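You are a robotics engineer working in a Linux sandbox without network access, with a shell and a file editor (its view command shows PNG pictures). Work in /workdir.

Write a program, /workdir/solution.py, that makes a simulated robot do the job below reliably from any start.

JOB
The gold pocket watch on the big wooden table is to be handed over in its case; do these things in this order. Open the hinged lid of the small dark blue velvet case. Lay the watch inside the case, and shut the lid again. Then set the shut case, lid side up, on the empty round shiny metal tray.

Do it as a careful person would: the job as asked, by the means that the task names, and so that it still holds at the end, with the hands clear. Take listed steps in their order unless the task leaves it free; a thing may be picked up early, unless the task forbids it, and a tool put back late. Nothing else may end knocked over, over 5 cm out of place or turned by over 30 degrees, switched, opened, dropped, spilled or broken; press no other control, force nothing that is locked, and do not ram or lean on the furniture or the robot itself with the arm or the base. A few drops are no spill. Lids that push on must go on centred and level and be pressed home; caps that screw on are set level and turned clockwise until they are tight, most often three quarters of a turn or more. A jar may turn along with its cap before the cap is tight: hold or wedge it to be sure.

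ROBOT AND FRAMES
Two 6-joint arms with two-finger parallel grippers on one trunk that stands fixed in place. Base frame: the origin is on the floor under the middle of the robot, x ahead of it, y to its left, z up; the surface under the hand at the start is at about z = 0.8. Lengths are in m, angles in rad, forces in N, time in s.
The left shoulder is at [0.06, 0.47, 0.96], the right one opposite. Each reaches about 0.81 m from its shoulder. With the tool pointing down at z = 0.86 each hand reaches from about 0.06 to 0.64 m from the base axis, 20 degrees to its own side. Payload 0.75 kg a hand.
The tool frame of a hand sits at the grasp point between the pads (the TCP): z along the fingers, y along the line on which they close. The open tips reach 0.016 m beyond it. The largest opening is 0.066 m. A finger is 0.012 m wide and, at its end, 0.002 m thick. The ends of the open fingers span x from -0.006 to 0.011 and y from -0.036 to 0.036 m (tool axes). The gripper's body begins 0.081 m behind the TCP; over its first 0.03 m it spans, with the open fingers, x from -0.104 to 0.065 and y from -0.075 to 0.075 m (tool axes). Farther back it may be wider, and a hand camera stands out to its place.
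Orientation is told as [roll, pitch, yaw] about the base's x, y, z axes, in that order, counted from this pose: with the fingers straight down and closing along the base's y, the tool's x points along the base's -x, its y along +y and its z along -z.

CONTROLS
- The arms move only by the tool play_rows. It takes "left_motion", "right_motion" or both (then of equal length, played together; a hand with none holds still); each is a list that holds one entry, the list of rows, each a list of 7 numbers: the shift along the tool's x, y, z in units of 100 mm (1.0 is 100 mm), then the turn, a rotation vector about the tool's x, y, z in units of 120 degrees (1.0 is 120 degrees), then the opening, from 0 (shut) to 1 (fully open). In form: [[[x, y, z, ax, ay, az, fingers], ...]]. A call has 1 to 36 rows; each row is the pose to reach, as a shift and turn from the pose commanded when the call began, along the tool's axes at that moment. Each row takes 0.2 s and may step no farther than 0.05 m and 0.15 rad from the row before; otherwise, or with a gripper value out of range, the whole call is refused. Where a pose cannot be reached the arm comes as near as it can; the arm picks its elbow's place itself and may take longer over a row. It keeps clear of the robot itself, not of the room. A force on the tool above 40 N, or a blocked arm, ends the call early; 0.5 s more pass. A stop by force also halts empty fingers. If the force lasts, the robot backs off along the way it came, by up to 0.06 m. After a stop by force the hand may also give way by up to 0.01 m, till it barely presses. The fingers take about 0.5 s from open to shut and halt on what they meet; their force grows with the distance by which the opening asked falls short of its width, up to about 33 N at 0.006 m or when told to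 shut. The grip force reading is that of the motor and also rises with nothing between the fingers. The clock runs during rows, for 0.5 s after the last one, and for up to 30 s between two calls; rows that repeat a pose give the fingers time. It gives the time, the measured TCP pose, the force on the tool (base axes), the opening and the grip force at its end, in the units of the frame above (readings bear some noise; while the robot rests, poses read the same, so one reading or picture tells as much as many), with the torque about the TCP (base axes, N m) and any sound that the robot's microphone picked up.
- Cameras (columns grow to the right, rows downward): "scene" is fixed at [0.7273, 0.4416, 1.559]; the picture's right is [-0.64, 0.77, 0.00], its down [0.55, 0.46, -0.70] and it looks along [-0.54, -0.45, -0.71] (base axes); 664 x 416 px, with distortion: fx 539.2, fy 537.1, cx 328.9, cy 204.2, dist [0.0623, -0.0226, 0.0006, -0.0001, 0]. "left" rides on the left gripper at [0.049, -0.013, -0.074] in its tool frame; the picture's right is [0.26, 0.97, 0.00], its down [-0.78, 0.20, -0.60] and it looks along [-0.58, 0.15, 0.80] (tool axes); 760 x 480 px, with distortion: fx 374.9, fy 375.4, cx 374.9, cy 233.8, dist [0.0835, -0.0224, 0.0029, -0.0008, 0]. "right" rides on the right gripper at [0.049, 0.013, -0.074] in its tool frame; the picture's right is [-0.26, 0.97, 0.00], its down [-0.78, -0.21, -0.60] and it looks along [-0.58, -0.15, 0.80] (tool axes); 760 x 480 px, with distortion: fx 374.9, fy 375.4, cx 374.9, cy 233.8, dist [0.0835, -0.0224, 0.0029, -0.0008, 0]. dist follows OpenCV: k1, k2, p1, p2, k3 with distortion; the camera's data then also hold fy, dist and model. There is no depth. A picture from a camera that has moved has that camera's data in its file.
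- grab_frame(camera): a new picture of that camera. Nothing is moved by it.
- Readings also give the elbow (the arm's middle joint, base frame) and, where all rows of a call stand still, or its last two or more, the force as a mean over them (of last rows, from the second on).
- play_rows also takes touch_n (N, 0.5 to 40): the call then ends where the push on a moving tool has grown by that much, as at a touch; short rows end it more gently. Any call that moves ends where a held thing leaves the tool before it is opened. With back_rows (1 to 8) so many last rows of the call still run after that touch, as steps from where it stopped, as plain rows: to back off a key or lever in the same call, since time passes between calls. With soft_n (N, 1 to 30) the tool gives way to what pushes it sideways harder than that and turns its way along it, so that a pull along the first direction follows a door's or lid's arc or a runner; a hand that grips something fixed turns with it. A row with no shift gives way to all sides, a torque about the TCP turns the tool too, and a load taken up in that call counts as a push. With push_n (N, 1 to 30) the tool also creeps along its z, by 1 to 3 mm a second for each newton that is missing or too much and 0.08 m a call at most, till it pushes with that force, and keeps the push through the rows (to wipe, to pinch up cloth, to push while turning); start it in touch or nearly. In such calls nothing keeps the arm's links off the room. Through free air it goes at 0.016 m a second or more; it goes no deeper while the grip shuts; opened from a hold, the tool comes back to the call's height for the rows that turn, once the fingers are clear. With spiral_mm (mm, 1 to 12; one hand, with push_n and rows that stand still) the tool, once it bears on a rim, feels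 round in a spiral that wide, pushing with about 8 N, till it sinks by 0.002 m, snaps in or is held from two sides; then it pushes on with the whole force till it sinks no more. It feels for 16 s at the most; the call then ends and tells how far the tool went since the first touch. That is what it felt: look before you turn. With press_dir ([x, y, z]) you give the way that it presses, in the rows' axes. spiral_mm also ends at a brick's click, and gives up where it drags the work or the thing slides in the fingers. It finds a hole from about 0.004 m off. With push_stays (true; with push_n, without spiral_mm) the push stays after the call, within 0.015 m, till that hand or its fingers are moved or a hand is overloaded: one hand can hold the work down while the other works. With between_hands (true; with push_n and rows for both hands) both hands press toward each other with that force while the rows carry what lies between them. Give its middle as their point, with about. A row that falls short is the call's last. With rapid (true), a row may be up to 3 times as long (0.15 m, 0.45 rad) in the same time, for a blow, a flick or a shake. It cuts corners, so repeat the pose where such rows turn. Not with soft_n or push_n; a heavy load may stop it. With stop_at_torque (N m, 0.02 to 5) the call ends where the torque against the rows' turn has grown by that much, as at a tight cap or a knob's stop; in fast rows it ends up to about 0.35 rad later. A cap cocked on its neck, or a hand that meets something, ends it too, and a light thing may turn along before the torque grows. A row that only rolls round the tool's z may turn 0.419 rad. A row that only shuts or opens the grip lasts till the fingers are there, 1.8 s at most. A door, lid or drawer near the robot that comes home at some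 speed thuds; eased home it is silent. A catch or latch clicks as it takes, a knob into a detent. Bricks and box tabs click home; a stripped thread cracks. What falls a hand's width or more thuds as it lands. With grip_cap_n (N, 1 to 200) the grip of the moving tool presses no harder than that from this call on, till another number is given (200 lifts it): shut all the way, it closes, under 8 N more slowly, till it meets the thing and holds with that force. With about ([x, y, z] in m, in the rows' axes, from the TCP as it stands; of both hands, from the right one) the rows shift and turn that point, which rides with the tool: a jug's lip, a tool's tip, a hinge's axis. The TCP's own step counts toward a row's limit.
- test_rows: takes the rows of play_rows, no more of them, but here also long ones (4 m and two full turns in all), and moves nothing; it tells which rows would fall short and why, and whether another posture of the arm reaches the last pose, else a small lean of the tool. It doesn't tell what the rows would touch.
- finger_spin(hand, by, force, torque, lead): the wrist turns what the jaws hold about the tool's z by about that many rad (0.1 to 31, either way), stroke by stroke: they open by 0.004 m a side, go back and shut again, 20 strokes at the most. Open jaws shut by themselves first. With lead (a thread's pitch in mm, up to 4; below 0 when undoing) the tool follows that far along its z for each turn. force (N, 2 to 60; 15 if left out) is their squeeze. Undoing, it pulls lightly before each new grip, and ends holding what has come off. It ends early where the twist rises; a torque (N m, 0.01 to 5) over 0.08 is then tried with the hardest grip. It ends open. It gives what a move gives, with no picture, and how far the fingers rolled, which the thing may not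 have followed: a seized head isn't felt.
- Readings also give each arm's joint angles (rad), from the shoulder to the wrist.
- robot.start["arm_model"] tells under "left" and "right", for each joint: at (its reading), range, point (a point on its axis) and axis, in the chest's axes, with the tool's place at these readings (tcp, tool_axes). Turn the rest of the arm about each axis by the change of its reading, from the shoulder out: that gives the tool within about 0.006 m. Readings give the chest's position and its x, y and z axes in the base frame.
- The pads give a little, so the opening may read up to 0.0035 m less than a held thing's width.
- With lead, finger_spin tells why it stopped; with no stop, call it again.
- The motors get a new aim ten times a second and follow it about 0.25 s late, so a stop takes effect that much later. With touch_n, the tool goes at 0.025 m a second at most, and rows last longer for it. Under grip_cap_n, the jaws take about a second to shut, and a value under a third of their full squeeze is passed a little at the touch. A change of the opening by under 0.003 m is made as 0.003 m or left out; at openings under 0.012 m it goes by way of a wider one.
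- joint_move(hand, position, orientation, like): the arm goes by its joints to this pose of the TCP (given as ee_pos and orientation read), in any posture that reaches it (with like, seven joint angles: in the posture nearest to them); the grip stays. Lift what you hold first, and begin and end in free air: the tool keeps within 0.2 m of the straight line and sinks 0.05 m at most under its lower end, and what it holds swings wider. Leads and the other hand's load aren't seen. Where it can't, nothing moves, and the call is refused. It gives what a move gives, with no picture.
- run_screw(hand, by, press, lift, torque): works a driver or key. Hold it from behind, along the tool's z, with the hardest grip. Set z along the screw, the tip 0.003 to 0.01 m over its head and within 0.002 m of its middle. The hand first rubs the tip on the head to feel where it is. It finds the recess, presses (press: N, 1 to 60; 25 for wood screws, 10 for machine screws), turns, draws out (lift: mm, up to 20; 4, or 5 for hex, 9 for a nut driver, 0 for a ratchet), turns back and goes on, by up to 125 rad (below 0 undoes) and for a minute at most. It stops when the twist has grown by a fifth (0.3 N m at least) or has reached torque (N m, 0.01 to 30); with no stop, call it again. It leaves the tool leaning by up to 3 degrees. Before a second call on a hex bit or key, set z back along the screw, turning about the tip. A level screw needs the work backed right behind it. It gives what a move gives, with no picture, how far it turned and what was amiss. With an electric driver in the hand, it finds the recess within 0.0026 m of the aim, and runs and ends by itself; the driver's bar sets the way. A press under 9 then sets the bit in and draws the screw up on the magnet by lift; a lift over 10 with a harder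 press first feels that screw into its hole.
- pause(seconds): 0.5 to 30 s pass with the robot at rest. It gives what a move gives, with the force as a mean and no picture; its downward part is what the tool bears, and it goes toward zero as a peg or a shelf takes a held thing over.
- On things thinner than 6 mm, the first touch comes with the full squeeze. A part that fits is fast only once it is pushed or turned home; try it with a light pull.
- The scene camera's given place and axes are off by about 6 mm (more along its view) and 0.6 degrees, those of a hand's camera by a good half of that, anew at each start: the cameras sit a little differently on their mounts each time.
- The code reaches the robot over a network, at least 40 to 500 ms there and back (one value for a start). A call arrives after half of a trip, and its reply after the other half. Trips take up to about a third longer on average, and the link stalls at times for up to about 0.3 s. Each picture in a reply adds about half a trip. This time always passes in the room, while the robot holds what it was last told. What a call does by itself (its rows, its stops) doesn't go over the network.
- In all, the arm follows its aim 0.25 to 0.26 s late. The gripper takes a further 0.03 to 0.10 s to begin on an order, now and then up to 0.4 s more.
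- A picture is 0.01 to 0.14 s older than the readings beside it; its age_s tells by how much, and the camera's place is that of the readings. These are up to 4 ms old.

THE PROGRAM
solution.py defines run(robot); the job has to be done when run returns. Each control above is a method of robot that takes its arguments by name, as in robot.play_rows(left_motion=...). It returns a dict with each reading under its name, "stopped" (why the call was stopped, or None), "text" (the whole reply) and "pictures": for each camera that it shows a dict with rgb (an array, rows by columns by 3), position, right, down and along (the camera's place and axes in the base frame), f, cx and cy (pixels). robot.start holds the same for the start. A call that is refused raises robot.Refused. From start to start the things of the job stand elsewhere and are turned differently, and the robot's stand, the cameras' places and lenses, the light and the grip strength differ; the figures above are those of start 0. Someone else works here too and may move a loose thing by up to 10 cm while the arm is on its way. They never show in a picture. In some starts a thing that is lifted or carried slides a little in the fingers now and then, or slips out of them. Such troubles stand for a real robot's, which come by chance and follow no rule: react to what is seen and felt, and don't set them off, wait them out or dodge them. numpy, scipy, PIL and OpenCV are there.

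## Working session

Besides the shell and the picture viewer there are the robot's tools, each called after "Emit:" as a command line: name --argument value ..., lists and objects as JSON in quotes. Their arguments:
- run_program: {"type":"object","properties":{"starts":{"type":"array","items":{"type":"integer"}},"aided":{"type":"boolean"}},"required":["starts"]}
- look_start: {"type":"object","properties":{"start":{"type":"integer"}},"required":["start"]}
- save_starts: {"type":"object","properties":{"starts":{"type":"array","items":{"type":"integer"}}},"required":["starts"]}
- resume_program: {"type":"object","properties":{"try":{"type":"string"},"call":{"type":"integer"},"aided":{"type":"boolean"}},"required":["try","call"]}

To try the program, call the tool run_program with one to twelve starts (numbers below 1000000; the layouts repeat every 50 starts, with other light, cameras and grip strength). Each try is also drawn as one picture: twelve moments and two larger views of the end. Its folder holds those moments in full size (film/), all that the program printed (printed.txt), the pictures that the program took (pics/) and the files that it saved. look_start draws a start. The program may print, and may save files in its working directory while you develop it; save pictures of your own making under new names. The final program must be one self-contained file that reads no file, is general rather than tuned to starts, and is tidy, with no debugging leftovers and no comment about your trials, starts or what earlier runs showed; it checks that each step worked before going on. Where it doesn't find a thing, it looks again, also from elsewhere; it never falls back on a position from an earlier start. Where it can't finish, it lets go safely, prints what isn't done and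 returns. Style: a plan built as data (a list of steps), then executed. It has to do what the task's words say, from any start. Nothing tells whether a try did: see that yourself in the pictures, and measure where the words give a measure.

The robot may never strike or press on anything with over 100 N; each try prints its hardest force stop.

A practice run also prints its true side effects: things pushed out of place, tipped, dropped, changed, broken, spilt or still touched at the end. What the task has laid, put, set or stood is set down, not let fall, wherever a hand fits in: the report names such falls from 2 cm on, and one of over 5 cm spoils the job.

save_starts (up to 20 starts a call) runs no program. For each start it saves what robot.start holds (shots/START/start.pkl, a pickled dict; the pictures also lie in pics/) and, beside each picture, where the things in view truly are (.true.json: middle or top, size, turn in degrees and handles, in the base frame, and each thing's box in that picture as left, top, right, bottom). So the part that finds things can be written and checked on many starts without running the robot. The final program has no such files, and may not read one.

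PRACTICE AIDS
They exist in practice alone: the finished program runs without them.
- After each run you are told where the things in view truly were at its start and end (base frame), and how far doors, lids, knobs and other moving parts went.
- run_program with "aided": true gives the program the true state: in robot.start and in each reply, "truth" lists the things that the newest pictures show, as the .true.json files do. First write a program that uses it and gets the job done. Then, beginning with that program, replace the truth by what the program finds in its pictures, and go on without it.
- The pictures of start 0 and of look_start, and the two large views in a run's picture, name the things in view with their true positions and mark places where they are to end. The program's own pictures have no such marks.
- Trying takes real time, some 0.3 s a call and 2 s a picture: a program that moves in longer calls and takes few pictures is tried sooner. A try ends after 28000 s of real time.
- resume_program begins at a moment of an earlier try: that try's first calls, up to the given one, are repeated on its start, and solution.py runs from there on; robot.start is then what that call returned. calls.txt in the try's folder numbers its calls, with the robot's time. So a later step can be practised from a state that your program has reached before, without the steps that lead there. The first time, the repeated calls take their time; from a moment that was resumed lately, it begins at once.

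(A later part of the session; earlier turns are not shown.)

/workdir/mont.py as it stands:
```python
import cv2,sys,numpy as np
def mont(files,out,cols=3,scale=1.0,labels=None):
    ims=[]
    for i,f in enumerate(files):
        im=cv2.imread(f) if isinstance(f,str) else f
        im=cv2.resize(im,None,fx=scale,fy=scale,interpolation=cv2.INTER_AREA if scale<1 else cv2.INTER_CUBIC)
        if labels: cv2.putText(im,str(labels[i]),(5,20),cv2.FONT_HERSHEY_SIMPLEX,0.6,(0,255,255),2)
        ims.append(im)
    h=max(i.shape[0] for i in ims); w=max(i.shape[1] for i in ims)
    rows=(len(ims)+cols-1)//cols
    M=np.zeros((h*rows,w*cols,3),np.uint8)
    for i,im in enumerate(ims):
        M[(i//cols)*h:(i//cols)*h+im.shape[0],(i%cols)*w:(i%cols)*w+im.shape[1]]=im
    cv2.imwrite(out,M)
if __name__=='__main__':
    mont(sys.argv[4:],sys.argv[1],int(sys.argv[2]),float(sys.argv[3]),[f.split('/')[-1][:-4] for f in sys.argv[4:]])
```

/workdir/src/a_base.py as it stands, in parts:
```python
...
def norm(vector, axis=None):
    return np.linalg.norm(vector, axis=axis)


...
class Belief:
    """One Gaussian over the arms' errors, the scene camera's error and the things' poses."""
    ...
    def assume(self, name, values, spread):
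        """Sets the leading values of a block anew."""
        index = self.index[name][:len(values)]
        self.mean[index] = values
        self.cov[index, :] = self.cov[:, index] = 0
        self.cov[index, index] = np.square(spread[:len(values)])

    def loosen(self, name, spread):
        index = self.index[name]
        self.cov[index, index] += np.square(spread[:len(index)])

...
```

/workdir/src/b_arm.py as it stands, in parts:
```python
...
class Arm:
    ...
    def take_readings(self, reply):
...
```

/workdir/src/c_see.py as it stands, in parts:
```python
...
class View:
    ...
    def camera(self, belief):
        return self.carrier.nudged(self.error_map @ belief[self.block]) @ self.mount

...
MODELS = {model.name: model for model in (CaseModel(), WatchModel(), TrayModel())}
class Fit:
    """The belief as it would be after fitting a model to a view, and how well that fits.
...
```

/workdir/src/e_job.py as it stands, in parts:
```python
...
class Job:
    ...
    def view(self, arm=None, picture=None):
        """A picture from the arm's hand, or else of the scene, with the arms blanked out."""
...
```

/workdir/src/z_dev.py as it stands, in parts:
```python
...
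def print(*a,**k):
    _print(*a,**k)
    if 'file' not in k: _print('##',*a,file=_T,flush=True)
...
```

```bash
cd /workdir && cut -c1-190 runs/009_start1/trace.txt
```

```text
  3     2 look scene True 1.00/1.00/0.2 0.70/1.00/1.5 1.00/1.00/0.8 case [438.2 -336.7 800.0] tilt[0.0 -0.0] yaw[163.5] lid[0.0] ERR[5.2 0.3 0.0] [0.5] ttilt 0 tlid -0.0
  3     2 look scene True 1.00/1.00/0.1 tray [367.6 100.1 800.0] tilt[0.0 -0.0] yaw[0.1] ERR[5.6 -1.9 0.0] ttilt 0
  3     2 look scene True 0.88/1.00/0.1 watch [251.7 -113.7 800.0] tilt[0.0 -0.0] yaw[104.6] ERR[5.7 -1.7 -0.0] [3.6] ttilt 0
  4     4 > right [285.2 -469.8 1046.5][179.8 1.1] miss[-0.2 0.3 -0.5] q[-0.3 1.7 0.5 1.9 1.2 1.8] F[11.6 -1.5  7.1]
  5    10 > left [286.3 472.2 1047.3][179.9 1.3] miss[0.9 2.3 0.5] q[-8.7 3.6 -4.3 -1.8 1.2 -11.5] F[11.7 -1.8  7.6]
  6    10 look scene True 1.00/1.00/0.1 case [438.0 -337.1 800.0] tilt[0.0 -0.0] yaw[163.5] lid[0.0] ERR[5.0 -0.1 0.0] [0.5] ttilt 0 tlid -0.0
  6    10 look scene True 1.00/1.00/0.0 tray [367.3 99.9 800.0] tilt[0.0 -0.0] yaw[0.2] ERR[5.3 -2.1 0.0] ttilt 0
  6    10 look scene True 0.88/1.00/0.1 watch [251.4 -113.8 800.0] tilt[0.0 -0.0] yaw[103.1] ERR[5.4 -1.8 -0.0] [2.1] ttilt 0
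  7    10 look scene True 1.00/1.00/0.1 case [437.5 -337.2 800.0] tilt[0.0 -0.0] yaw[163.5] lid[0.0] ERR[4.5 -0.2 0.0] [0.5] ttilt 0 tlid -0.0
  7    10 look scene True 1.00/1.00/0.0 tray [366.9 99.8 800.0] tilt[0.0 -0.0] yaw[0.3] ERR[4.9 -2.2 0.0] ttilt 0
  7    10 look scene True 0.88/1.00/0.1 watch [251.0 -113.9 800.0] tilt[0.0 -0.0] yaw[103.6] ERR[5.0 -1.9 -0.0] [2.6] ttilt 0
  7    10 find_tab 
  8    14  > right [366.6 -316.8 910.1][163.5 25.7] miss[-0.1 -0.2 -0.1] q[-2.3 -1.5 1.2 3.7 -2.4 -6.1] F[1.9 0.4 7.2]
  9    14  look right True 0.99/1.00/0.5 case [436.5 -337.1 800.0] tilt[-0.0 -0.0] yaw[163.5] lid[0.0] ERR[3.5 -0.1 0.0] [0.5] ttilt 0 tlid -0.0
  9    14 swing_lid 
  9    14  close_in right case   
  9    14   hover right 
 10    16    > right [351.4 -310.6 920.6][163.6 28.1] miss[-0.1 1.3 0.6] q[2.6 -1.4 -0.3 0.1 -2.6 0.9] F[11.1  9.  -2.9]
 11    16   look right True 1.00/1.00/0.4 case [436.6 -336.8 800.0] tilt[0.0 -0.0] yaw[163.5] lid[0.0] ERR[3.6 0.2 0.0] [0.5] ttilt 0 tlid -0.0
 12    18   > right [377.4 -320.0 869.8][163.6 28.1] miss[0.4 -0.8 -0.2] q[-3.8 -1.3 3.1 -2.3 -5.9 -0.3] F[0.9 1.8 7.9]
 13    18   look right True 1.00/0.75/0.5 case [437.2 -336.8 800.0] tilt[0.0 -0.0] yaw[163.6] lid[0.0] ERR[4.2 0.2 0.0] [0.6] ttilt 0 tlid -0.0
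 14    21   > right [392.6 -323.2 841.5][163.6 28.0] miss[0.3 0.3 0.7] q[1.5 0.3 -3.7 3.3 5.7 -5.1] F[-9.4 -4.2  4.3]
 15    21   look right True 0.90/0.67/0.5 case [437.3 -337.0 800.0] tilt[0.0 -0.0] yaw[163.6] lid[0.0] ERR[4.3 -0.0 0.0] [0.6] ttilt 0 tlid -0.0
 16    23   > right [402.5 -326.5 820.6][163.5 28.0] miss[0.1 0.3 -0.8] q[2.7 4.7 -2.8 -2.7 4.4 5.0] F[-9.5 -3.7  4.6]
 17    23   look right True 0.96/0.61/0.6 case [437.6 -336.9 800.0] tilt[0.0 -0.0] yaw[163.6] lid[0.0] ERR[4.6 0.1 0.0] [0.6] ttilt 0 tlid -0.0
 18    26  grip (0.0, 10) -> 15.6 f 8.6
 19    26  look right True 0.96/0.52/0.6 case [437.9 -336.6 800.0] tilt[0.0 -0.0] yaw[163.4] lid[-0.9] ERR[3.9 0.4 0.0] [0.4] ttilt 0 tlid 0.0
 20    31  > right [423.2 -333.6 870.6][163.6 -21.5] miss[-1.0 -1.4 -1.0] q[0.2 2.1 1.3 -5.9 3.7 0.7] F[-15.6  -3.9  -1.9]
 21    31  look right True 1.00/0.43/0.5 case [438.1 -337.8 800.0] tilt[-0.0 -0.0] yaw[163.2] lid[48.5] ERR[3.1 1.2 -1.0] [0.2] ttilt 1 tlid 48.5
 22    33  grip (0.034,) -> 33.7 f 0.1
 23    35  > right [431.4 -338.3 895.3][163.6 -21.7] miss[-0.2 -2.5 0.8] q[-3.4 -2.0 0.4 -5.3 4.5 -1.0] F[-0.7 -0.1 -8.3]
 24    35  look right True 1.00/0.63/1.2 case [438.6 -338.2 800.0] tilt[0.0 0.0] yaw[163.1] lid[48.6] ERR[3.6 1.8 0.0] [0.1] ttilt 0 tlid 48.4
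 24    35  close_in right case   
 25    39   > right [417.8 -331.1 889.2][163.0 27.8] miss[-0.6 1.1 0.1] q[4.4 2.1 -4.2 2.7 8.4 -0.8] F[12.4  7.  -2.9]
 26    39   look right True 0.96/0.65/1.1 case [439.4 -339.1 800.0] tilt[0.0 0.0] yaw[163.2] lid[48.3] ERR[4.4 0.9 0.0] [0.2] ttilt 0 tlid 48.4
 27    41   > right [419.0 -333.6 889.5][163.1 28.4] miss[0.1 -0.7 0.1] q[-0.7 -0.2 0.2 -2.5 1.5 2.4] F[11.5  9.9 -1.8]
 28    41   look right True 0.96/0.65/0.6 case [439.6 -339.0 800.0] tilt[0.0 0.0] yaw[163.2] lid[48.3] ERR[4.6 1.0 0.0] [0.2] ttilt 0 tlid 48.4
 29    44   > right [426.9 -336.9 868.2][163.0 28.2] miss[-2.0 -1.0 -1.9] q[2.0 0.8 5.9 -4.5 1.8 9.2] F[-4.6 -1.1  4.8]
 30    44   look right True 0.98/0.60/0.7 case [439.6 -339.2 800.0] tilt[0.0 0.0] yaw[163.3] lid[48.1] ERR[4.6 0.8 0.0] [0.3] ttilt 0 tlid 48.4
 31    46   > right [428.2 -337.1 868.5][162.8 28.3] miss[-0.6 -1.1 -1.4] q[-3.1 1.0 3.0 3.3 -2.4 3.4] F[ 1.3  1.7 -7.2]
 32    46   look right True 0.98/0.61/2.0 case [439.8 -339.5 800.0] tilt[0.0 0.0] yaw[163.2] lid[48.2] ERR[3.8 0.5 0.0] [0.2] ttilt 0 tlid 48.8
 33    49  grip (0.0, 10) -> 15.6 f 8.4
 34    49  look right True 0.99/0.57/0.9 case [439.7 -340.0 800.0] tilt[0.0 0.0] yaw[163.8] lid[48.5] ERR[3.7 0.0 0.0] [-0.2] ttilt 0 tlid 48.7
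 35    53  > right [476.9 -352.0 884.8][163.4 -19.4] miss[-0.1 -1.1 0.8] q[0.8 -6.0 5.9 -7.2 -5.5 -0.8] F[-20.2  -3.8  -2.5]
 36    53  look right True 0.99/0.62/0.9 case [441.2 -342.0 800.0] tilt[0.0 0.0] yaw[164.1] lid[95.9] ERR[4.2 1.0 -1.0] [0.1] ttilt 1 tlid 96.8
 37    56  grip (0.034,) -> 33.7 f 0.1
 38    58  > right [485.7 -355.1 907.1][163.7 -19.2] miss[0.6 -1.1 -1.0] q[-2.3 -0.3 3.1 -0.6 -5.9 -7.3] F[-20.1  -2.9  -2.8]
 39    58  look right False 0.62/0.69/1.6 0.43/0.53/0.2 0.61/0.69/1.6 0.32/0.58/0.8 0.44/0.53/0.2 case [441.2 -342.0 800.0] tilt[0.0 0.0] yaw[164.1] lid[95.9] ERR[4.2 1.0 0.0] [0.1] ttilt 0 
 40    58 look scene None 0.00/0.00/0.0 case [441.2 -342.0 800.0] tilt[0.0 0.0] yaw[164.1] lid[95.9] ERR[4.2 1.0 0.0] [0.1] ttilt 0 tlid 97.2
 40    58 look scene True 1.00/1.00/0.0 tray [366.0 100.5 800.0] tilt[0.0 -0.0] yaw[0.2] ERR[4.0 -1.5 0.0] ttilt 0
 40    58 look scene True 0.88/1.00/0.1 watch [250.8 -113.5 800.0] tilt[0.0 -0.0] yaw[104.1] ERR[4.8 -1.5 -0.0] [3.1] ttilt 0
 40    58 move watch cost 1.0 right grip[-0.4 -0.5 1.7][53.0 8.0] to[440.6 -344.0 806.0][104.1] final True (0.0s)
 40    58 pick watch right 
 40    58  close_in right watch   
 40    58   hover right 
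 41    62    > right [234.7 -108.3 920.1][157.2 8.0] miss[-0.8 -1.0 0.2] q[0.7 -6.0 7.7 -0.1 -4.7 -1.3] F[ 7.  16.8  0.2]
 42    62   look right True 1.00/1.00/3.0 watch [251.3 -112.6 799.8] tilt[0.0 0.0] yaw[103.6] ERR[5.3 -0.6 -0.2] [2.6] ttilt 0
 43    65   > right [245.2 -107.7 856.5][156.8 7.9] miss[0.3 2.0 0.8] q[0.8 2.8 -7.8 1.4 2.7 -2.8] F[0.7 1.6 6.6]
 44    65   look right True 1.00/1.00/1.2 watch [251.2 -112.7 799.8] tilt[0.0 0.0] yaw[100.3] ERR[5.2 -0.7 -0.2] [-0.7] ttilt 0
 45    67   > right [250.3 -112.2 821.9][153.4 7.9] miss[1.0 -0.6 1.0] q[-3.6 -5.2 4.6 1.2 -5.6 -5.4] F[0.5 3.1 6.4]
 46    67   look right True 1.00/1.00/0.8 watch [251.0 -112.5 799.8] tilt[-0.0 0.0] yaw[99.2] ERR[5.0 -0.5 -0.2] [-1.8] ttilt 0
 47    69   > right [252.4 -112.0 804.9][152.4 8.2] miss[0.8 0.8 3.6] q[1.2 -6.4 -3.9 -4.6 7.7 -0.6] F[-2.2 -2.5 11.7]
 48    69   look right True 1.00/1.00/1.5 watch [251.1 -112.6 799.8] tilt[-0.0 0.0] yaw[101.0] ERR[5.1 -0.6 -0.2] [-0.0] ttilt 0
 49    71   > right [252.3 -111.1 804.0][153.8 8.0] miss[0.5 1.7 2.6] q[1.2 -3.3 -5.3 -1.1 4.2 4.3] F[ 2.9  8.8 17.8]
 50    71   look right True 1.00/1.00/1.0 watch [251.5 -112.5 799.8] tilt[-0.0 0.0] yaw[101.2] ERR[5.5 -0.5 -0.2] [0.2] ttilt 0
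 51    74  grip (0.0, 20) -> 46.9 f 18.8
 52    74  check right  1.00/0.89/0.2 watch [250.8 -112.8 799.8] tilt[-0.3 0.2] yaw[101.3] ERR[4.8 0.2 -0.2] [0.3] ttilt 0 grip[0.1 -0.5 4.4][52.9 8.1] w46.9
 52    74 lift 
 53    77  > right [251.2 -114.6 834.6][154.1 8.1] miss[-0.1 -2.0 -3.7] q[-1.5 2.9 10.1 -2.3 -11.3 3.4] F[  0.1   1.2 -10.7]
 54    77  check right  0.97/0.85/0.1 watch [250.8 -114.9 830.1] tilt[-0.7 0.2] yaw[101.0] ERR[4.8 -0.8 -0.9] [0.0] ttilt 0 grip[0.2 -0.4 4.5][53.1 8.0] w46.6
 55    77 look scene True 1.00/1.00/0.4 case [441.6 -342.2 800.2] tilt[0.0 -0.0] yaw[164.0] lid[96.6] ERR[4.6 0.8 0.2] [0.0] ttilt 0 tlid 97.2
 55    77 move watch cost 1.0 right grip[0.2 -0.4 4.5][53.1 8.0] to[441.1 -344.1 806.2][104.0] final True (0.0s)
 55    77 carry  case
 56    81  > right [376.0 -270.0 832.3][155.3 7.7] miss[-1.6 -1.3 -2.9] q[-1.2 3.1 7.4 1.6 -6.1 -3.4] F[-9.3 -5.2  2.1]
 57    81  look right True 0.97/0.49/1.4 case [441.7 -342.2 800.2] tilt[0.0 -0.0] yaw[164.0] lid[96.1] ERR[4.7 0.8 0.2] [0.0] ttilt 0 tlid 97.2
 58    84  > right [438.1 -345.1 833.5][157.2 7.6] miss[-3.0 -1.2 -5.3] q[0.8 8.1 8.4 -2.9 -3.8 1.9] F[-13.4  -4.6  -0.1]
 58    84 set_down  case
 59    84  check right  0.94/0.88/0.2 watch [437.9 -345.5 828.8] tilt[-0.3 0.5] yaw[105.0] ERR[6.0 -0.5 -3.2] [1.0] ttilt 1 grip[0.4 -0.3 4.7][52.1 7.9] w46.6
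 60    84  look right True 1.00/0.39/0.9 case [441.4 -342.5 800.2] tilt[0.0 -0.0] yaw[164.1] lid[96.5] ERR[4.4 0.5 0.2] [0.1] ttilt 0 tlid 97.2
 61    86  > right [441.7 -344.4 830.1][156.1 7.7] miss[0.8 -0.4 -0.8] q[-2.0 5.9 -6.4 1.7 5.5 -1.5] F[-12.4  -3.8   2.2]
 62    86  check right  0.96/0.88/0.1 watch [441.7 -345.0 825.1] tilt[-0.2 0.0] yaw[103.4] ERR[6.7 -1.0 -3.9] [0.4] ttilt 0 grip[0.6 -0.2 5.0][52.7 7.6] w46.6
 63    86  look right True 0.97/0.37/0.6 case [441.4 -342.4 800.2] tilt[0.0 -0.0] yaw[164.1] lid[96.6] ERR[4.4 0.6 0.2] [0.1] ttilt 0 tlid 97.2
 64    89  > right [440.0 -344.4 829.2][156.7 7.5] miss[-0.7 -0.6 -2.0] q[-1.5 3.2 3.0 1.8 -3.4 -0.4] F[14.   6.6 -6. ]
 65    89  check right  0.95/0.89/0.1 watch [439.9 -345.0 824.2] tilt[0.0 0.2] yaw[103.8] ERR[6.9 -1.0 -3.8] [-0.2] ttilt 0 grip[0.6 -0.2 4.9][53.0 7.7] w46.6
 66    89  look right True 0.95/0.40/0.6 case [441.5 -342.4 800.2] tilt[0.0 -0.0] yaw[164.1] lid[96.7] ERR[4.5 0.6 0.2] [0.1] ttilt 0 tlid 97.2
 67    91  > right [442.1 -343.8 832.7][157.1 7.8] miss[1.1 0.0 1.5] q[-0.8 -1.0 -4.6 0.0 3.8 -2.2] F[ 0.1 -0.9 -9.9]
 68    91  check right  0.94/0.88/0.1 watch [442.0 -344.3 827.8] tilt[0.1 -0.1] yaw[104.7] ERR[6.0 -0.4 -4.2] [0.7] ttilt 0 grip[0.5 -0.2 4.9][52.4 7.7] w46.6
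 69    91  look right True 0.99/0.35/0.7 case [441.5 -342.4 800.2] tilt[0.0 -0.0] yaw[164.1] lid[96.6] ERR[4.5 0.6 0.2] [0.1] ttilt 0 tlid 97.2
 70    94  > right [440.4 -344.4 830.3][156.6 7.9] miss[-0.5 -0.5 -0.8] q[0.9 -0.1 3.8 -4.7 -3.6 2.2] F[4.6 0.6 4.3]
 71    94  check right  0.96/0.89/0.1 watch [440.4 -345.0 825.4] tilt[-0.2 -0.1] yaw[103.9] ERR[6.4 -0.9 -3.6] [0.9] ttilt 0 grip[0.6 -0.2 4.9][52.8 7.7] w46.6
 72    94  look right True 0.96/0.39/0.7 case [441.5 -342.3 800.2] tilt[0.0 -0.0] yaw[164.2] lid[96.6] ERR[4.5 0.7 0.2] [0.2] ttilt 0 tlid 97.2
 73    96  > right [441.0 -343.8 825.1][156.6 7.6] miss[0.1 -0.1 1.0] q[-0.8 -1.3 -2.3 2.2 4.8 3.9] F[2.  1.3 4.7]
 74    96  check right  0.92/0.89/0.1 watch [441.0 -344.5 820.1] tilt[0.0 0.1] yaw[104.0] ERR[6.0 -0.5 -3.9] [1.0] ttilt 0 grip[0.6 -0.2 5.0][52.6 7.7] w46.6
 75    96  look right True 0.92/0.43/0.7 case [441.6 -342.3 800.2] tilt[0.0 -0.0] yaw[164.2] lid[96.6] ERR[4.6 0.7 0.2] [0.2] ttilt 0 tlid 97.2
 76    99  > right [442.7 -343.5 814.0][156.7 7.9] miss[1.7 0.1 4.2] q[-1.9 -7.7 -5.2 2.8 7.1 -3.7] F[ 1.9  1.4 10.9]
 77    99  check right  0.52/0.89/3.1 0.80/0.90/3.1 watch [441.8 -343.7 809.3] tilt[8.3 15.5] yaw[102.1] ERR[6.4 -0.6 -3.9] [-0.9] ttilt 18 grip[1.0 0.2 4.7][54.4 25.4] w46.6
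 78    99  look right True 0.95/0.40/0.8 case [441.3 -342.5 800.2] tilt[0.0 -0.0] yaw[164.2] lid[96.6] ERR[4.3 0.5 0.2] [0.2] ttilt 0 tlid 97.2
 79   102  > right [441.0 -342.9 810.1][158.4 25.5] miss[0.8 0.8 1.0] q[1.1 0.0 -5.0 4.8 4.5 -0.5] F[11.7  6.7 -4.2]
 80   102  check right  0.98/0.90/0.2 watch [441.3 -343.7 805.5] tilt[-0.3 -1.0] yaw[102.1] ERR[8.2 -1.7 -2.5] [-0.9] ttilt 1 grip[0.9 0.1 4.5][56.3 24.4] w46.6
 81   102  look right True 0.96/0.50/1.3 case [438.7 -341.9 800.2] tilt[0.0 -0.0] yaw[163.6] lid[96.9] ERR[4.7 0.1 0.2] [0.6] ttilt 0 tlid 97.3
 81   102  let_go 
 82   106   grip (0.055,) -> 54.7 f 0.0
 83   108   > right [422.9 -334.7 850.9][158.7 25.3] miss[0.1 0.8 0.5] q[0.4 -0.5 -2.1 5.6 0.4 -10.7] F[10.9  5.1 -8.1]
 84   108   look right True 1.00/1.00/0.5 watch [442.0 -343.8 801.9] tilt[0.1 -0.4] yaw[102.1] ERR[8.0 -1.8 -4.1] [-0.9] ttilt 0
 85   111 > right [434.3 -339.7 867.6][163.8 6.0] miss[1.0 0.7 2.1] q[0.0 -2.7 -4.1 1.8 2.4 -5.0] F[-13.   -4.4  -0.4]
 86   111 look right True 1.00/0.62/0.4 case [437.9 -341.3 800.2] tilt[0.0 -0.1] yaw[163.7] lid[97.3] ERR[3.9 0.7 0.2] [0.7] ttilt 0 tlid 97.3
 86   111 look right True 1.00/1.00/2.3 watch [441.2 -343.3 800.8] tilt[0.1 -0.1] yaw[103.7] ERR[7.2 -1.3 -5.2] [0.7] ttilt 0
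## lay the watch in the case: the check failed
 86   111 recover 
 87   114  grip (0.066,) -> 66.0 f 0.1
 88   116  > right [435.4 -340.9 919.8][163.9 3.3] miss[-0.3 0.2 -0.3] q[1.6 -2.3 4.4 -2.1 -5.6 1.6] F[-0.2  0.8 -9.1]
 89   116 look scene None 0.00/0.00/0.0 case [439.5 -342.5 800.2] tilt[0.0 -0.0] yaw[163.7] lid[97.3] ERR[5.5 -0.5 0.2] [0.7] ttilt 0 tlid 97.3
 89   116 look scene True 1.00/1.00/0.0 tray [366.7 101.0 800.0] tilt[0.0 -0.0] yaw[0.2] ERR[4.7 -1.0 0.0] ttilt 0
 89   116 look scene None 0.00/0.00/0.0 0.30/0.83/0.1 0.12/1.00/0.1 0.25/1.00/0.2 0.48/0.88/1.3 watch [441.2 -343.3 800.8] tilt[0.1 -0.1] yaw[103.7] ERR[7.2 -1.4 -5.2] [0.7] ttilt 0
 89   116 move watch cost 3.8 right grip[-0.7 -0.9 2.5][53.0 18.0] to[438.9 -344.5 806.2][103.7] final True (1.0s)
 89   116 pick watch right 
 89   116  close_in right watch   
 89   116   hover right 
 90   120    > right [406.5 -329.1 919.8][156.3 17.9] miss[-0.2 -0.4 -0.4] q[-3.9 -1.5 2.7 6.5 -4.2 0.1] F[13.7  7.7 -0.7]
 91   120   look right True 1.00/1.00/0.9 watch [441.4 -343.5 800.7] tilt[0.1 -0.1] yaw[101.8] ERR[7.3 -1.5 -5.3] [-1.2] ttilt 0
 92   122   > right [425.7 -335.7 857.6][155.0 18.2] miss[-0.4 0.8 -0.4] q[2.3 -0.6 3.2 -1.9 -5.2 1.4] F[2.4 3.1 6.8]
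 93   122   look right True 1.00/1.00/1.5 watch [441.3 -343.6 800.8] tilt[0.1 -0.2] yaw[101.7] ERR[7.3 -1.6 -5.2] [-1.3] ttilt 0
 94   125   > right [436.0 -342.1 823.4][155.0 18.0] miss[-0.3 -0.7 -0.0] q[-1.9 -0.3 -0.1 3.7 2.2 -9.9] F[-2.   0.4  5.8]
 95   125   look right True 1.00/1.00/2.0 watch [441.2 -343.5 800.8] tilt[0.1 -0.2] yaw[101.6] ERR[7.2 -1.5 -5.2] [-1.4] ttilt 0
 96   127   > right [444.3 -342.9 807.1][154.6 18.5] miss[2.0 1.1 3.5] q[1.4 -4.8 -7.1 0.6 7.0 -1.4] F[-10.2  -2.1   9.3]
 97   127   look right True 1.00/1.00/1.4 watch [441.4 -343.3 800.9] tilt[0.1 -0.2] yaw[103.2] ERR[7.3 -1.3 -5.1] [0.2] ttilt 0
 98   129   > right [444.5 -342.9 806.2][155.0 18.3] miss[2.0 0.8 2.7] q[0.7 -1.6 -9.4 2.5 9.6 17.3] F[ 3.6  4.7 17.4]
 99   129   look right True 1.00/1.00/1.1 watch [441.7 -343.3 800.9] tilt[0.1 -0.2] yaw[102.8] ERR[6.7 -1.3 -5.1] [-0.2] ttilt 0
100   131  grip (0.0, 20) -> 46.2 f 19.2
101   131  check right  0.97/0.85/0.4 watch [442.5 -345.0 800.8] tilt[0.1 -0.3] yaw[99.1] ERR[6.4 -1.0 -5.2] [-0.9] ttilt 0 grip[-0.2 -1.6 5.3][57.0 18.3] w46.2
101   131 lift 
102   134  > right [442.2 -345.8 835.8][156.3 18.3] miss[-1.8 -0.8 -4.0] q[-1.0 5.1 8.5 -0.9 -9.5 -1.6] F[  0.1  -2.  -10.6]
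103   134  check right  1.00/0.84/0.3 watch [440.2 -345.6 830.8] tilt[-0.4 0.5] yaw[100.4] ERR[6.3 -0.5 -4.2] [0.4] ttilt 0 grip[-0.6 -1.8 5.0][55.8 18.6] w46.2
104   134 look scene None 0.00/0.00/0.0 case [439.7 -342.5 800.3] tilt[0.0 -0.1] yaw[163.6] lid[97.3] ERR[2.7 -4.5 0.3] [-0.4] ttilt 0 tlid 97.4
104   134 move watch cost 0.3 right grip[-0.6 -1.8 5.0][55.8 18.6] to[439.1 -344.4 806.3][103.6] final True (0.0s)
104   134 carry  case
105   136  > right [440.7 -345.7 835.5][159.2 18.4] miss[-0.2 -1.1 -3.6] q[-2.1 9.3 0.4 -1.6 -2.6 4.4] F[13.9  6.7 -5.9]
105   136 set_down  case
106   136  check right  1.00/0.84/0.4 watch [438.8 -345.6 830.5] tilt[-0.5 0.4] yaw[103.7] ERR[6.9 -0.5 -4.5] [0.7] ttilt 0 grip[-0.6 -1.8 5.1][55.6 18.5] w46.2
107   136  look right True 0.98/0.34/4.9 case [440.2 -341.2 800.3] tilt[0.0 -0.1] yaw[163.8] lid[97.3] ERR[3.2 -3.2 0.3] [-0.2] ttilt 0 tlid 97.4
108   139  > right [440.5 -343.5 828.7][160.0 18.4] miss[-1.0 -0.3 -2.7] q[-0.1 5.1 2.8 -0.1 -3.6 -10.5] F[-6.3 -3.7  3.7]
109   139  check right  0.98/0.85/0.3 watch [438.7 -343.5 823.4] tilt[-0.4 0.1] yaw[103.2] ERR[5.8 -4.4 -3.6] [-0.8] ttilt 0 grip[-0.4 -1.7 5.2][56.9 18.3] w46.2
110   139  look right True 0.98/0.34/1.0 case [440.2 -341.1 800.3] tilt[0.0 -0.1] yaw[163.8] lid[97.4] ERR[3.2 -3.1 0.3] [-0.2] ttilt 0 tlid 97.4
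111   141  > right [440.1 -342.3 832.9][160.6 18.4] miss[-1.3 0.5 1.4] q[3.0 -5.4 2.6 0.2 3.8 3.4] F[13.6  7.7 -6.8]
112   141  check right  0.98/0.84/0.1 watch [438.3 -342.3 827.7] tilt[0.1 -0.1] yaw[103.8] ERR[5.3 -4.3 -3.3] [-1.2] ttilt 0 grip[-0.5 -1.7 5.2][56.8 18.3] w46.2
113   141  look right True 1.00/0.32/0.5 case [440.2 -340.9 800.3] tilt[0.0 -0.1] yaw[163.8] lid[97.4] ERR[3.2 -2.9 0.3] [-0.2] ttilt 0 tlid 97.4
114   144  > right [442.0 -344.0 831.7][160.9 18.6] miss[0.5 -1.1 0.2] q[-2.9 -2.1 3.4 -3.7 -5.8 -5.0] F[-9.1 -2.9  3. ]
115   144  check right  0.99/0.85/0.1 watch [440.3 -344.0 826.4] tilt[-0.1 -0.3] yaw[103.8] ERR[6.3 -4.0 -3.6] [-1.2] ttilt 0 grip[-0.4 -1.6 5.3][57.1 18.2] w46.2
116   144  look right True 1.00/0.31/0.5 case [440.1 -340.9 800.3] tilt[0.0 -0.1] yaw[163.8] lid[97.4] ERR[3.1 -2.9 0.3] [-0.2] ttilt 0 tlid 97.4
117   146  > right [440.5 -342.0 830.2][160.9 17.9] miss[-0.7 0.7 -1.3] q[0.3 3.3 -0.9 8.0 0.4 -5.0] F[-11.4  -7.1   0.4]
118   146  check right  0.98/0.86/0.1 watch [438.8 -342.0 824.9] tilt[0.1 0.3] yaw[104.2] ERR[5.8 -4.0 -3.1] [-0.8] ttilt 1 grip[-0.4 -1.6 5.3][56.7 18.2] w46.2
119   146  look right True 0.99/0.34/0.8 case [440.1 -340.9 800.3] tilt[0.0 -0.1] yaw[163.8] lid[97.4] ERR[3.1 -2.9 0.3] [-0.2] ttilt 0 tlid 97.4
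120   148  > right [440.1 -342.7 825.1][160.8 18.1] miss[-1.1 0.0 0.5] q[1.8 -2.4 1.0 0.8 5.0 -5.3] F[1.7 1.2 5.6]
121   148  check right  0.99/0.86/0.2 watch [438.5 -342.8 819.7] tilt[-0.2 0.1] yaw[104.2] ERR[6.5 -4.8 -3.3] [-0.8] ttilt 0 grip[-0.3 -1.6 5.3][56.6 18.2] w46.2
122   148  look right True 1.00/0.39/0.7 case [440.2 -341.0 800.3] tilt[0.0 -0.1] yaw[163.9] lid[97.4] ERR[3.2 -3.0 0.3] [-0.1] ttilt 0 tlid 97.4
123   151  > right [444.1 -342.2 814.8][160.4 18.7] miss[2.6 0.3 4.6] q[-1.7 -8.9 -4.1 0.0 1.5 -0.6] F[-1.9  0.9 13.2]
124   151  check right  0.54/0.90/3.6 0.99/0.90/3.7 watch [440.7 -341.6 810.9] tilt[8.0 18.5] yaw[105.5] ERR[6.6 -4.4 -3.4] [-1.5] ttilt 20 grip[-0.5 -2.0 4.8][55.0 38.8] w46.2
125   151  look right True 1.00/0.44/0.8 case [440.2 -340.7 800.3] tilt[0.0 -0.1] yaw[163.8] lid[97.3] ERR[3.2 -2.7 0.3] [-0.2] ttilt 0 tlid 97.4
126   155  > right [444.4 -339.8 810.6][159.2 39.1] miss[1.8 0.7 1.3] q[-3.3 -2.1 -2.5 -4.8 -5.9 -1.5] F[ 4.2 -1.2  7. ]
127   155  check right  0.90/0.89/0.1 watch [442.2 -339.6 805.9] tilt[0.1 -0.3] yaw[104.7] ERR[8.2 -2.6 -1.1] [0.7] ttilt 0 grip[-0.7 -2.1 4.7][54.4 38.8] w46.2
128   155  look right True 0.76/0.55/2.0 case [438.8 -338.0 800.2] tilt[0.0 -0.1] yaw[163.8] lid[96.9] ERR[3.8 -1.0 0.2] [0.8] ttilt 0 tlid 97.5
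128   155  let_go 
129   157   grip (0.055,) -> 55.8 f 0.1
130   160   > right [417.8 -328.3 845.1][159.4 38.6] miss[0.3 1.7 -0.1] q[-0.7 -1.4 2.3 -7.5 -12.0 11.2] F[11.7  6.9 -8.2]
131   160   look right True 1.00/1.00/0.4 watch [442.7 -340.0 803.0] tilt[-0.1 -0.0] yaw[102.8] ERR[8.7 -3.0 -3.0] [-1.2] ttilt 0
132   163 > right [433.9 -335.4 864.9][163.6 6.2] miss[0.2 0.8 -0.5] q[1.7 -0.0 2.3 -0.7 -6.4 6.5] F[-12.4  -4.4  -0.9]
133   163 look right True 0.99/0.63/0.4 case [438.8 -337.4 800.3] tilt[0.0 -0.1] yaw[163.6] lid[97.4] ERR[3.8 -0.4 0.3] [0.6] ttilt 0 tlid 97.5
133   163 look right True 1.00/1.00/2.9 watch [441.5 -339.4 801.1] tilt[-0.0 0.2] yaw[103.0] ERR[7.5 -2.4 -4.9] [-1.0] ttilt 0
## lay the watch in the case: the check failed
133   163 recover 
134   166  grip (0.066,) -> 66.0 f 0.1
135   168  > right [436.0 -337.4 922.1][163.7 3.5] miss[0.6 -0.6 2.1] q[-0.9 -4.5 -0.9 -2.2 0.1 -0.2] F[ 0.   0.9 -9.7]
136   168 look scene None 0.00/0.00/0.0 case [440.6 -338.5 800.3] tilt[0.0 -0.1] yaw[163.6] lid[97.5] ERR[5.6 -1.5 0.3] [0.6] ttilt 0 tlid 97.5
136   168 look scene True 1.00/1.00/0.0 tray [366.5 100.6 800.0] tilt[0.0 0.0] yaw[0.3] ERR[4.5 -1.4 0.0] ttilt 0
136   168 look scene None 0.00/0.00/0.0 0.30/0.83/0.1 0.12/1.00/0.1 0.12/1.00/0.2 0.48/0.88/1.2 watch [441.5 -339.4 801.1] tilt[-0.0 0.2] yaw[103.0] ERR[7.5 -2.4 -4.9] [-1.0] ttilt 0
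136   168 move watch cost 3.7 right grip[-0.7 -0.9 2.5][53.0 18.0] to[440.0 -340.4 806.3][103.6] final True (1.0s)
136   168 pick watch right 
136   168  close_in right watch   
136   168   hover right 
137   172    > right [406.5 -324.5 921.9][156.0 17.7] miss[-0.4 0.1 1.3] q[-1.1 -3.3 -1.3 5.1 3.2 -6.6] F[13.6  7.3  1. ]
138   172   look right True 1.00/1.00/0.9 watch [441.7 -339.4 801.0] tilt[0.0 0.2] yaw[102.7] ERR[7.7 -2.4 -5.0] [-1.3] ttilt 0
139   174   > right [427.4 -332.1 857.0][155.9 18.0] miss[0.7 0.3 -1.4] q[1.1 4.0 0.7 -6.3 -6.2 3.0] F[1.6 2.5 6.9]
140   174   look right True 1.00/1.00/1.3 watch [441.5 -339.4 801.0] tilt[0.0 0.0] yaw[102.3] ERR[7.5 -2.4 -5.0] [-1.7] ttilt 0
141   177   > right [436.0 -337.1 823.9][155.2 17.9] miss[-0.6 0.0 0.2] q[0.2 -2.2 2.4 1.3 -1.2 1.0] F[2.4 0.3 7.3]
142   177   look right True 1.00/1.00/1.6 watch [441.4 -339.5 801.0] tilt[0.0 -0.0] yaw[102.4] ERR[7.4 -2.5 -5.0] [-1.6] ttilt 0
143   179   > right [442.1 -339.9 807.1][155.2 18.2] miss[-0.3 0.2 3.4] q[3.0 -7.7 -2.2 -0.6 12.7 4.2] F[-15.4  -4.5  13.8]
144   179   look right True 1.00/1.00/2.1 watch [441.9 -339.3 801.1] tilt[0.1 -0.1] yaw[104.3] ERR[6.9 -2.3 -4.9] [0.3] ttilt 0
145   181   > right [443.4 -339.1 806.5][157.1 18.3] miss[0.4 0.6 2.8] q[1.8 -6.8 -0.3 -1.0 3.1 4.5] F[-7.5  0.9 18.3]
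146   181   look right True 1.00/1.00/2.8 watch [442.9 -339.2 801.1] tilt[0.1 -0.1] yaw[104.3] ERR[5.9 -2.2 -4.9] [-0.7] ttilt 0
147   183  grip (0.0, 20) -> 46.6 f 17.9
148   183  check right  1.00/0.90/1.0 watch [445.5 -342.0 801.3] tilt[0.1 0.0] yaw[98.4] ERR[6.5 -2.0 -4.7] [-0.6] ttilt 0 grip[1.5 1.1 5.1][59.2 18.4] w46.6
148   183 lift 
149   186  > right [443.6 -340.6 836.3][157.4 17.9] miss[-0.7 0.1 -3.2] q[-1.4 7.2 0.6 6.3 -3.4 -1.3] F[ -0.4  -1.2 -11.3]
150   186  check right  0.96/0.89/0.2 watch [444.7 -341.8 831.2] tilt[-0.4 0.4] yaw[97.6] ERR[5.8 -1.7 -4.8] [-1.4] ttilt 1 grip[1.3 1.1 5.1][59.8 18.1] w46.2
151   186 look scene None 0.00/0.00/0.0 case [440.8 -338.4 800.3] tilt[0.0 -0.1] yaw[163.6] lid[97.5] ERR[-1.2 -6.4 0.3] [-1.4] ttilt 0 tlid 97.6
151   186 move watch cost 0.2 right grip[1.3 1.1 5.1][59.8 18.1] to[440.3 -340.3 806.3][100.6] final True (0.0s)
151   186 carry  case
152   188  > right [439.6 -338.7 836.9][160.2 18.0] miss[0.6 0.5 -2.3] q[0.4 8.6 -3.9 -0.3 -1.1 5.9] F[14.   6.  -5.1]
152   188 set_down  case
153   188  check right  0.93/0.88/0.1 watch [440.9 -339.8 831.7] tilt[-0.5 0.2] yaw[100.2] ERR[5.9 -1.7 -4.3] [-1.8] ttilt 0 grip[1.2 1.1 5.1][60.0 18.0] w46.2
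154   188  look right False 0.98/0.39/7.0 0.41/0.21/0.5 0.51/0.20/0.9 0.49/0.24/0.6 0.37/0.19/0.2 case [440.8 -338.4 800.3] tilt[0.0 -0.1] yaw[163.6] lid[97.5] ERR[-1.2 -6.4 0.3] [-1.4] ttil
## lay the watch in the case: the case does not show where it was
154   188 recover 
154   188 lift 
155   188  check right  0.93/0.88/0.1 watch [440.9 -339.8 831.8] tilt[-0.4 0.2] yaw[102.0] ERR[5.9 -1.7 -4.2] [-0.0] ttilt 0 grip[1.3 1.0 5.1][58.2 18.0] w46.2
156   188 look scene None 0.00/0.00/0.0 case [440.8 -338.4 800.3] tilt[0.0 -0.1] yaw[163.6] lid[97.5] ERR[-1.2 -6.4 0.3] [-1.4] ttilt 0 tlid 97.6
156   188 move watch cost 0.2 right grip[1.3 1.0 5.1][58.2 18.0] to[440.3 -340.3 806.3][100.6] final True (0.0s)
156   188 carry  case
157   192  > right [439.1 -339.5 839.7][159.1 18.2] miss[-0.0 -0.3 0.5] q[-0.9 -4.1 5.0 -2.3 -7.0 -2.5] F[  4.3   0.9 -10.3]
157   192 set_down  case
158   192  check right  0.97/0.89/0.1 watch [440.3 -340.5 834.7] tilt[-0.3 0.1] yaw[100.5] ERR[5.3 -1.5 -4.3] [0.5] ttilt 0 grip[1.2 1.0 5.0][58.6 18.2] w46.2
159   192  look right False 0.99/0.38/7.0 0.31/0.21/0.5 0.18/0.21/1.3 0.43/0.24/0.6 0.46/0.21/0.3 case [440.8 -338.4 800.3] tilt[0.0 -0.1] yaw[163.6] lid[97.5] ERR[-1.2 -6.4 0.3] [-1.4] ttil
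## lay the watch in the case: the case does not show where it was
159   192 recover 
## Not done: lay the watch in the case
160   195 > right [435.8 -340.9 919.5][158.9 8.8] miss[-0.5 -2.6 -1.2] q[-6.4 1.0 2.6 2.2 2.1 -3.5] F[ -0.6   0.8 -10.2]
161   197 > right [286.9 -470.5 1047.5][179.2 2.1] miss[-1.7 -0.3 -0.6] q[0.6 -3.3 4.3 -2.1 2.5 1.7] F[12.4  1.2  3.3]
## calls 161 t 197 real 525
```

View /workdir/runs/009_start1/film.png

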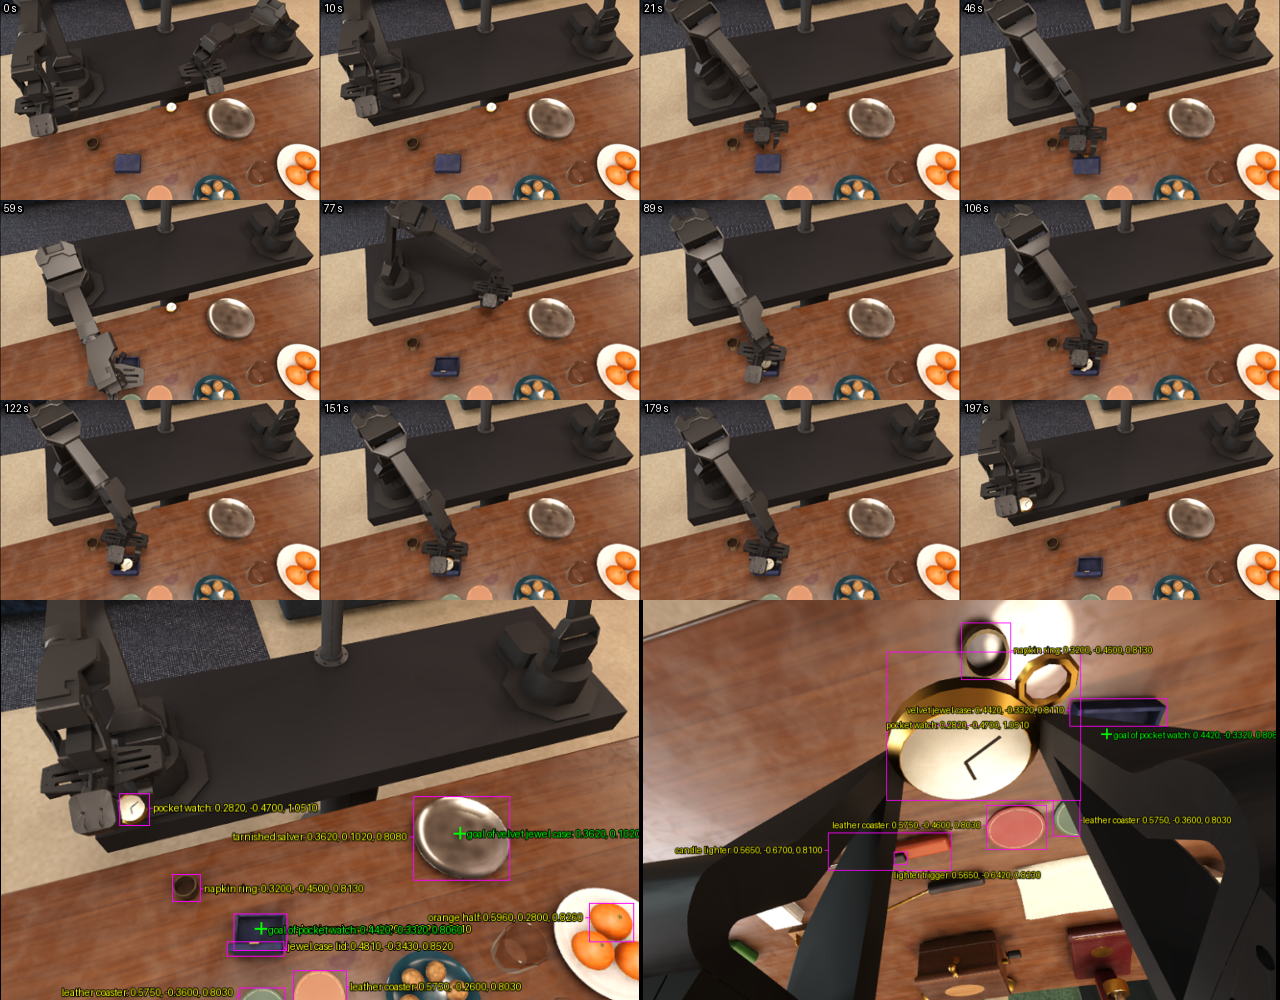

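```bash
cd /workdir && python3 mont.py v/a.png 3 0.8 runs/009_start1/d039_right_case.jpg runs/009_start1/d074_right_watch.jpg runs/009_start1/d077_right_watch.jpg runs/009_start1/d084_right_watch.jpg runs/009_start1/d086_right_case.jpg runs/009_start1/d154_right_case.jpg
cat > rp.py <<'EOF'
"""replay helpers: load a run's log; rebuild views"""
import pickle,sys,numpy as np,cv2,types
def core(parts=('a_base','b_arm','c_see','d_plan','e_job')):
    m=types.ModuleType('S'); exec(compile(''.join(open(f'/workdir/src/{p}.py').read() for p in parts),'S','exec'),m.__dict__); return m
class Rob:
    def __init__(s,start): s.start=start
def load(run):
    start,log=pickle.load(open(run+'/log.pkl','rb')); return start,log
def pic(log,n):
    r=log[n-1][2]; (c,p),=r['pictures'].items(); return c,{**p,'rgb':cv2.imdecode(p['rgb'],-1)}
def truth(log,n): return {t['name']:t for t in log[n-1][2].get('truth') or []}
def view_at(S,job,log,n):
    for k in range(n-1,-1,-1):
        if 'right_ee_pos' in log[k][2]:
            for a in job.arms: a.take_readings(log[k][2])
            break
    c,p=pic(log,n)
    return job.view(None if c=='scene' else [a for a in job.arms if a.side==c][0],p)
def job_of(S,start):
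    job=S.Job(Rob(start))
    for a in job.arms: job.view(a,start['pictures'][a.side])
    return job
EOF
cat > c1.py <<'EOF'
from rp import *
from scipy.optimize import least_squares
np.set_printoptions(precision=2,suppress=True,linewidth=200)
S=core(); start,log=load('runs/009_start1'); job=job_of(S,start)
obs=[]
for n in (84,86,91,93,95,97):
    v=view_at(S,job,log,n); T=truth(log,n); c=T['velvet jewel case']; w=T['pocket watch']
    b=S.Belief(); b.assume('case',[*c['centre'][:2],.8,0,0,np.radians(c['yaw']-90),np.radians(97.3)],[1e-5]*6+[1e-3])
    b.loosen('right',[0]*12+[.01]*3+[.03]*3)
    f=S.Fit(b,v,S.MODELS['case'],0.02); b=f.belief
    b.assume('watch',[*w['centre'][:2],.806,0,0,0],[.005]*3+[1e-3]*3)
    g=S.Fit(b,v,S.MODELS['watch'],0.01)
    cam=v.camera(g.belief); d=g.belief['watch'][:3]+[0,0,.012]
    print(n,f.share,g.share,c['centre'],w['centre'],cam.p*1e3,d*1e3,np.linalg.norm(d-cam.p)*1e3)
    obs.append((cam.p,d))
def res(x): return np.concatenate([(c+(d-c)*x[3]-x[:3]) for c,d in obs])*1e3
r=least_squares(res,[*obs[0][1],1]); print(r.x[:3]*1e3,r.x[3]*21,r.fun)
for c,d in obs: k=(0.818-c[2])/(d[2]-c[2]); print('R if z=818',21*k,(c+(d-c)*k)*1e3)
EOF
python3 c1.py
```

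```text
84 1.0 1.0 [0.434, -0.342, 0.811] [0.434, -0.342, 0.812] [ 345.26 -294.34  915.66] [ 437.96 -344.28  813.32] 146.83680481968486
86 1.0 1.0 [0.434, -0.342, 0.811] [0.434, -0.342, 0.812] [ 379.12 -314.72  956.19] [ 435.73 -342.88  812.33] 157.13706685050977
91 1.0 1.0 [0.434, -0.342, 0.811] [0.434, -0.342, 0.812] [ 339.09 -290.    994.87] [ 437.38 -344.03  810.72] 215.61847451828908
93 1.0 1.0 [0.434, -0.342, 0.811] [0.434, -0.342, 0.812] [ 359.51 -294.6   931.82] [ 436.92 -344.08  812.87] 150.30023830568194
95 0.9918367346938776 1.0 [0.434, -0.342, 0.811] [0.434, -0.342, 0.812] [ 369.94 -300.89  898.9 ] [ 436.64 -343.91  814.12] 116.13719210092808
97 0.9693877551020408 1.0 [0.435, -0.342, 0.811] [0.434, -0.342, 0.812] [ 376.92 -302.75  883.29] [ 437.25 -343.84  814.98] 99.97251961660525
[ 434.34 -342.28  817.17] 20.2628768157662 [ 0.37 -0.24 -0.25 -0.59  0.39  0.22 -0.41  0.15  0.01 -0.13 -0.06 -0.12 -0.04 -0.12 -0.07  0.8  -0.12  0.21]
R if z=818 20.039776422437264 [ 433.72 -341.99  818.  ]
R if z=818 20.172876465092124 [ 433.5  -341.77  818.  ]
R if z=818 20.169565931126645 [ 433.49 -341.89  818.  ]
R if z=818 20.094709028309275 [ 433.58 -341.94  818.  ]
R if z=818 20.03937880373925 [ 433.59 -341.94  818.  ]
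R if z=818 20.072382574564884 [ 434.59 -342.03  818.  ]
```

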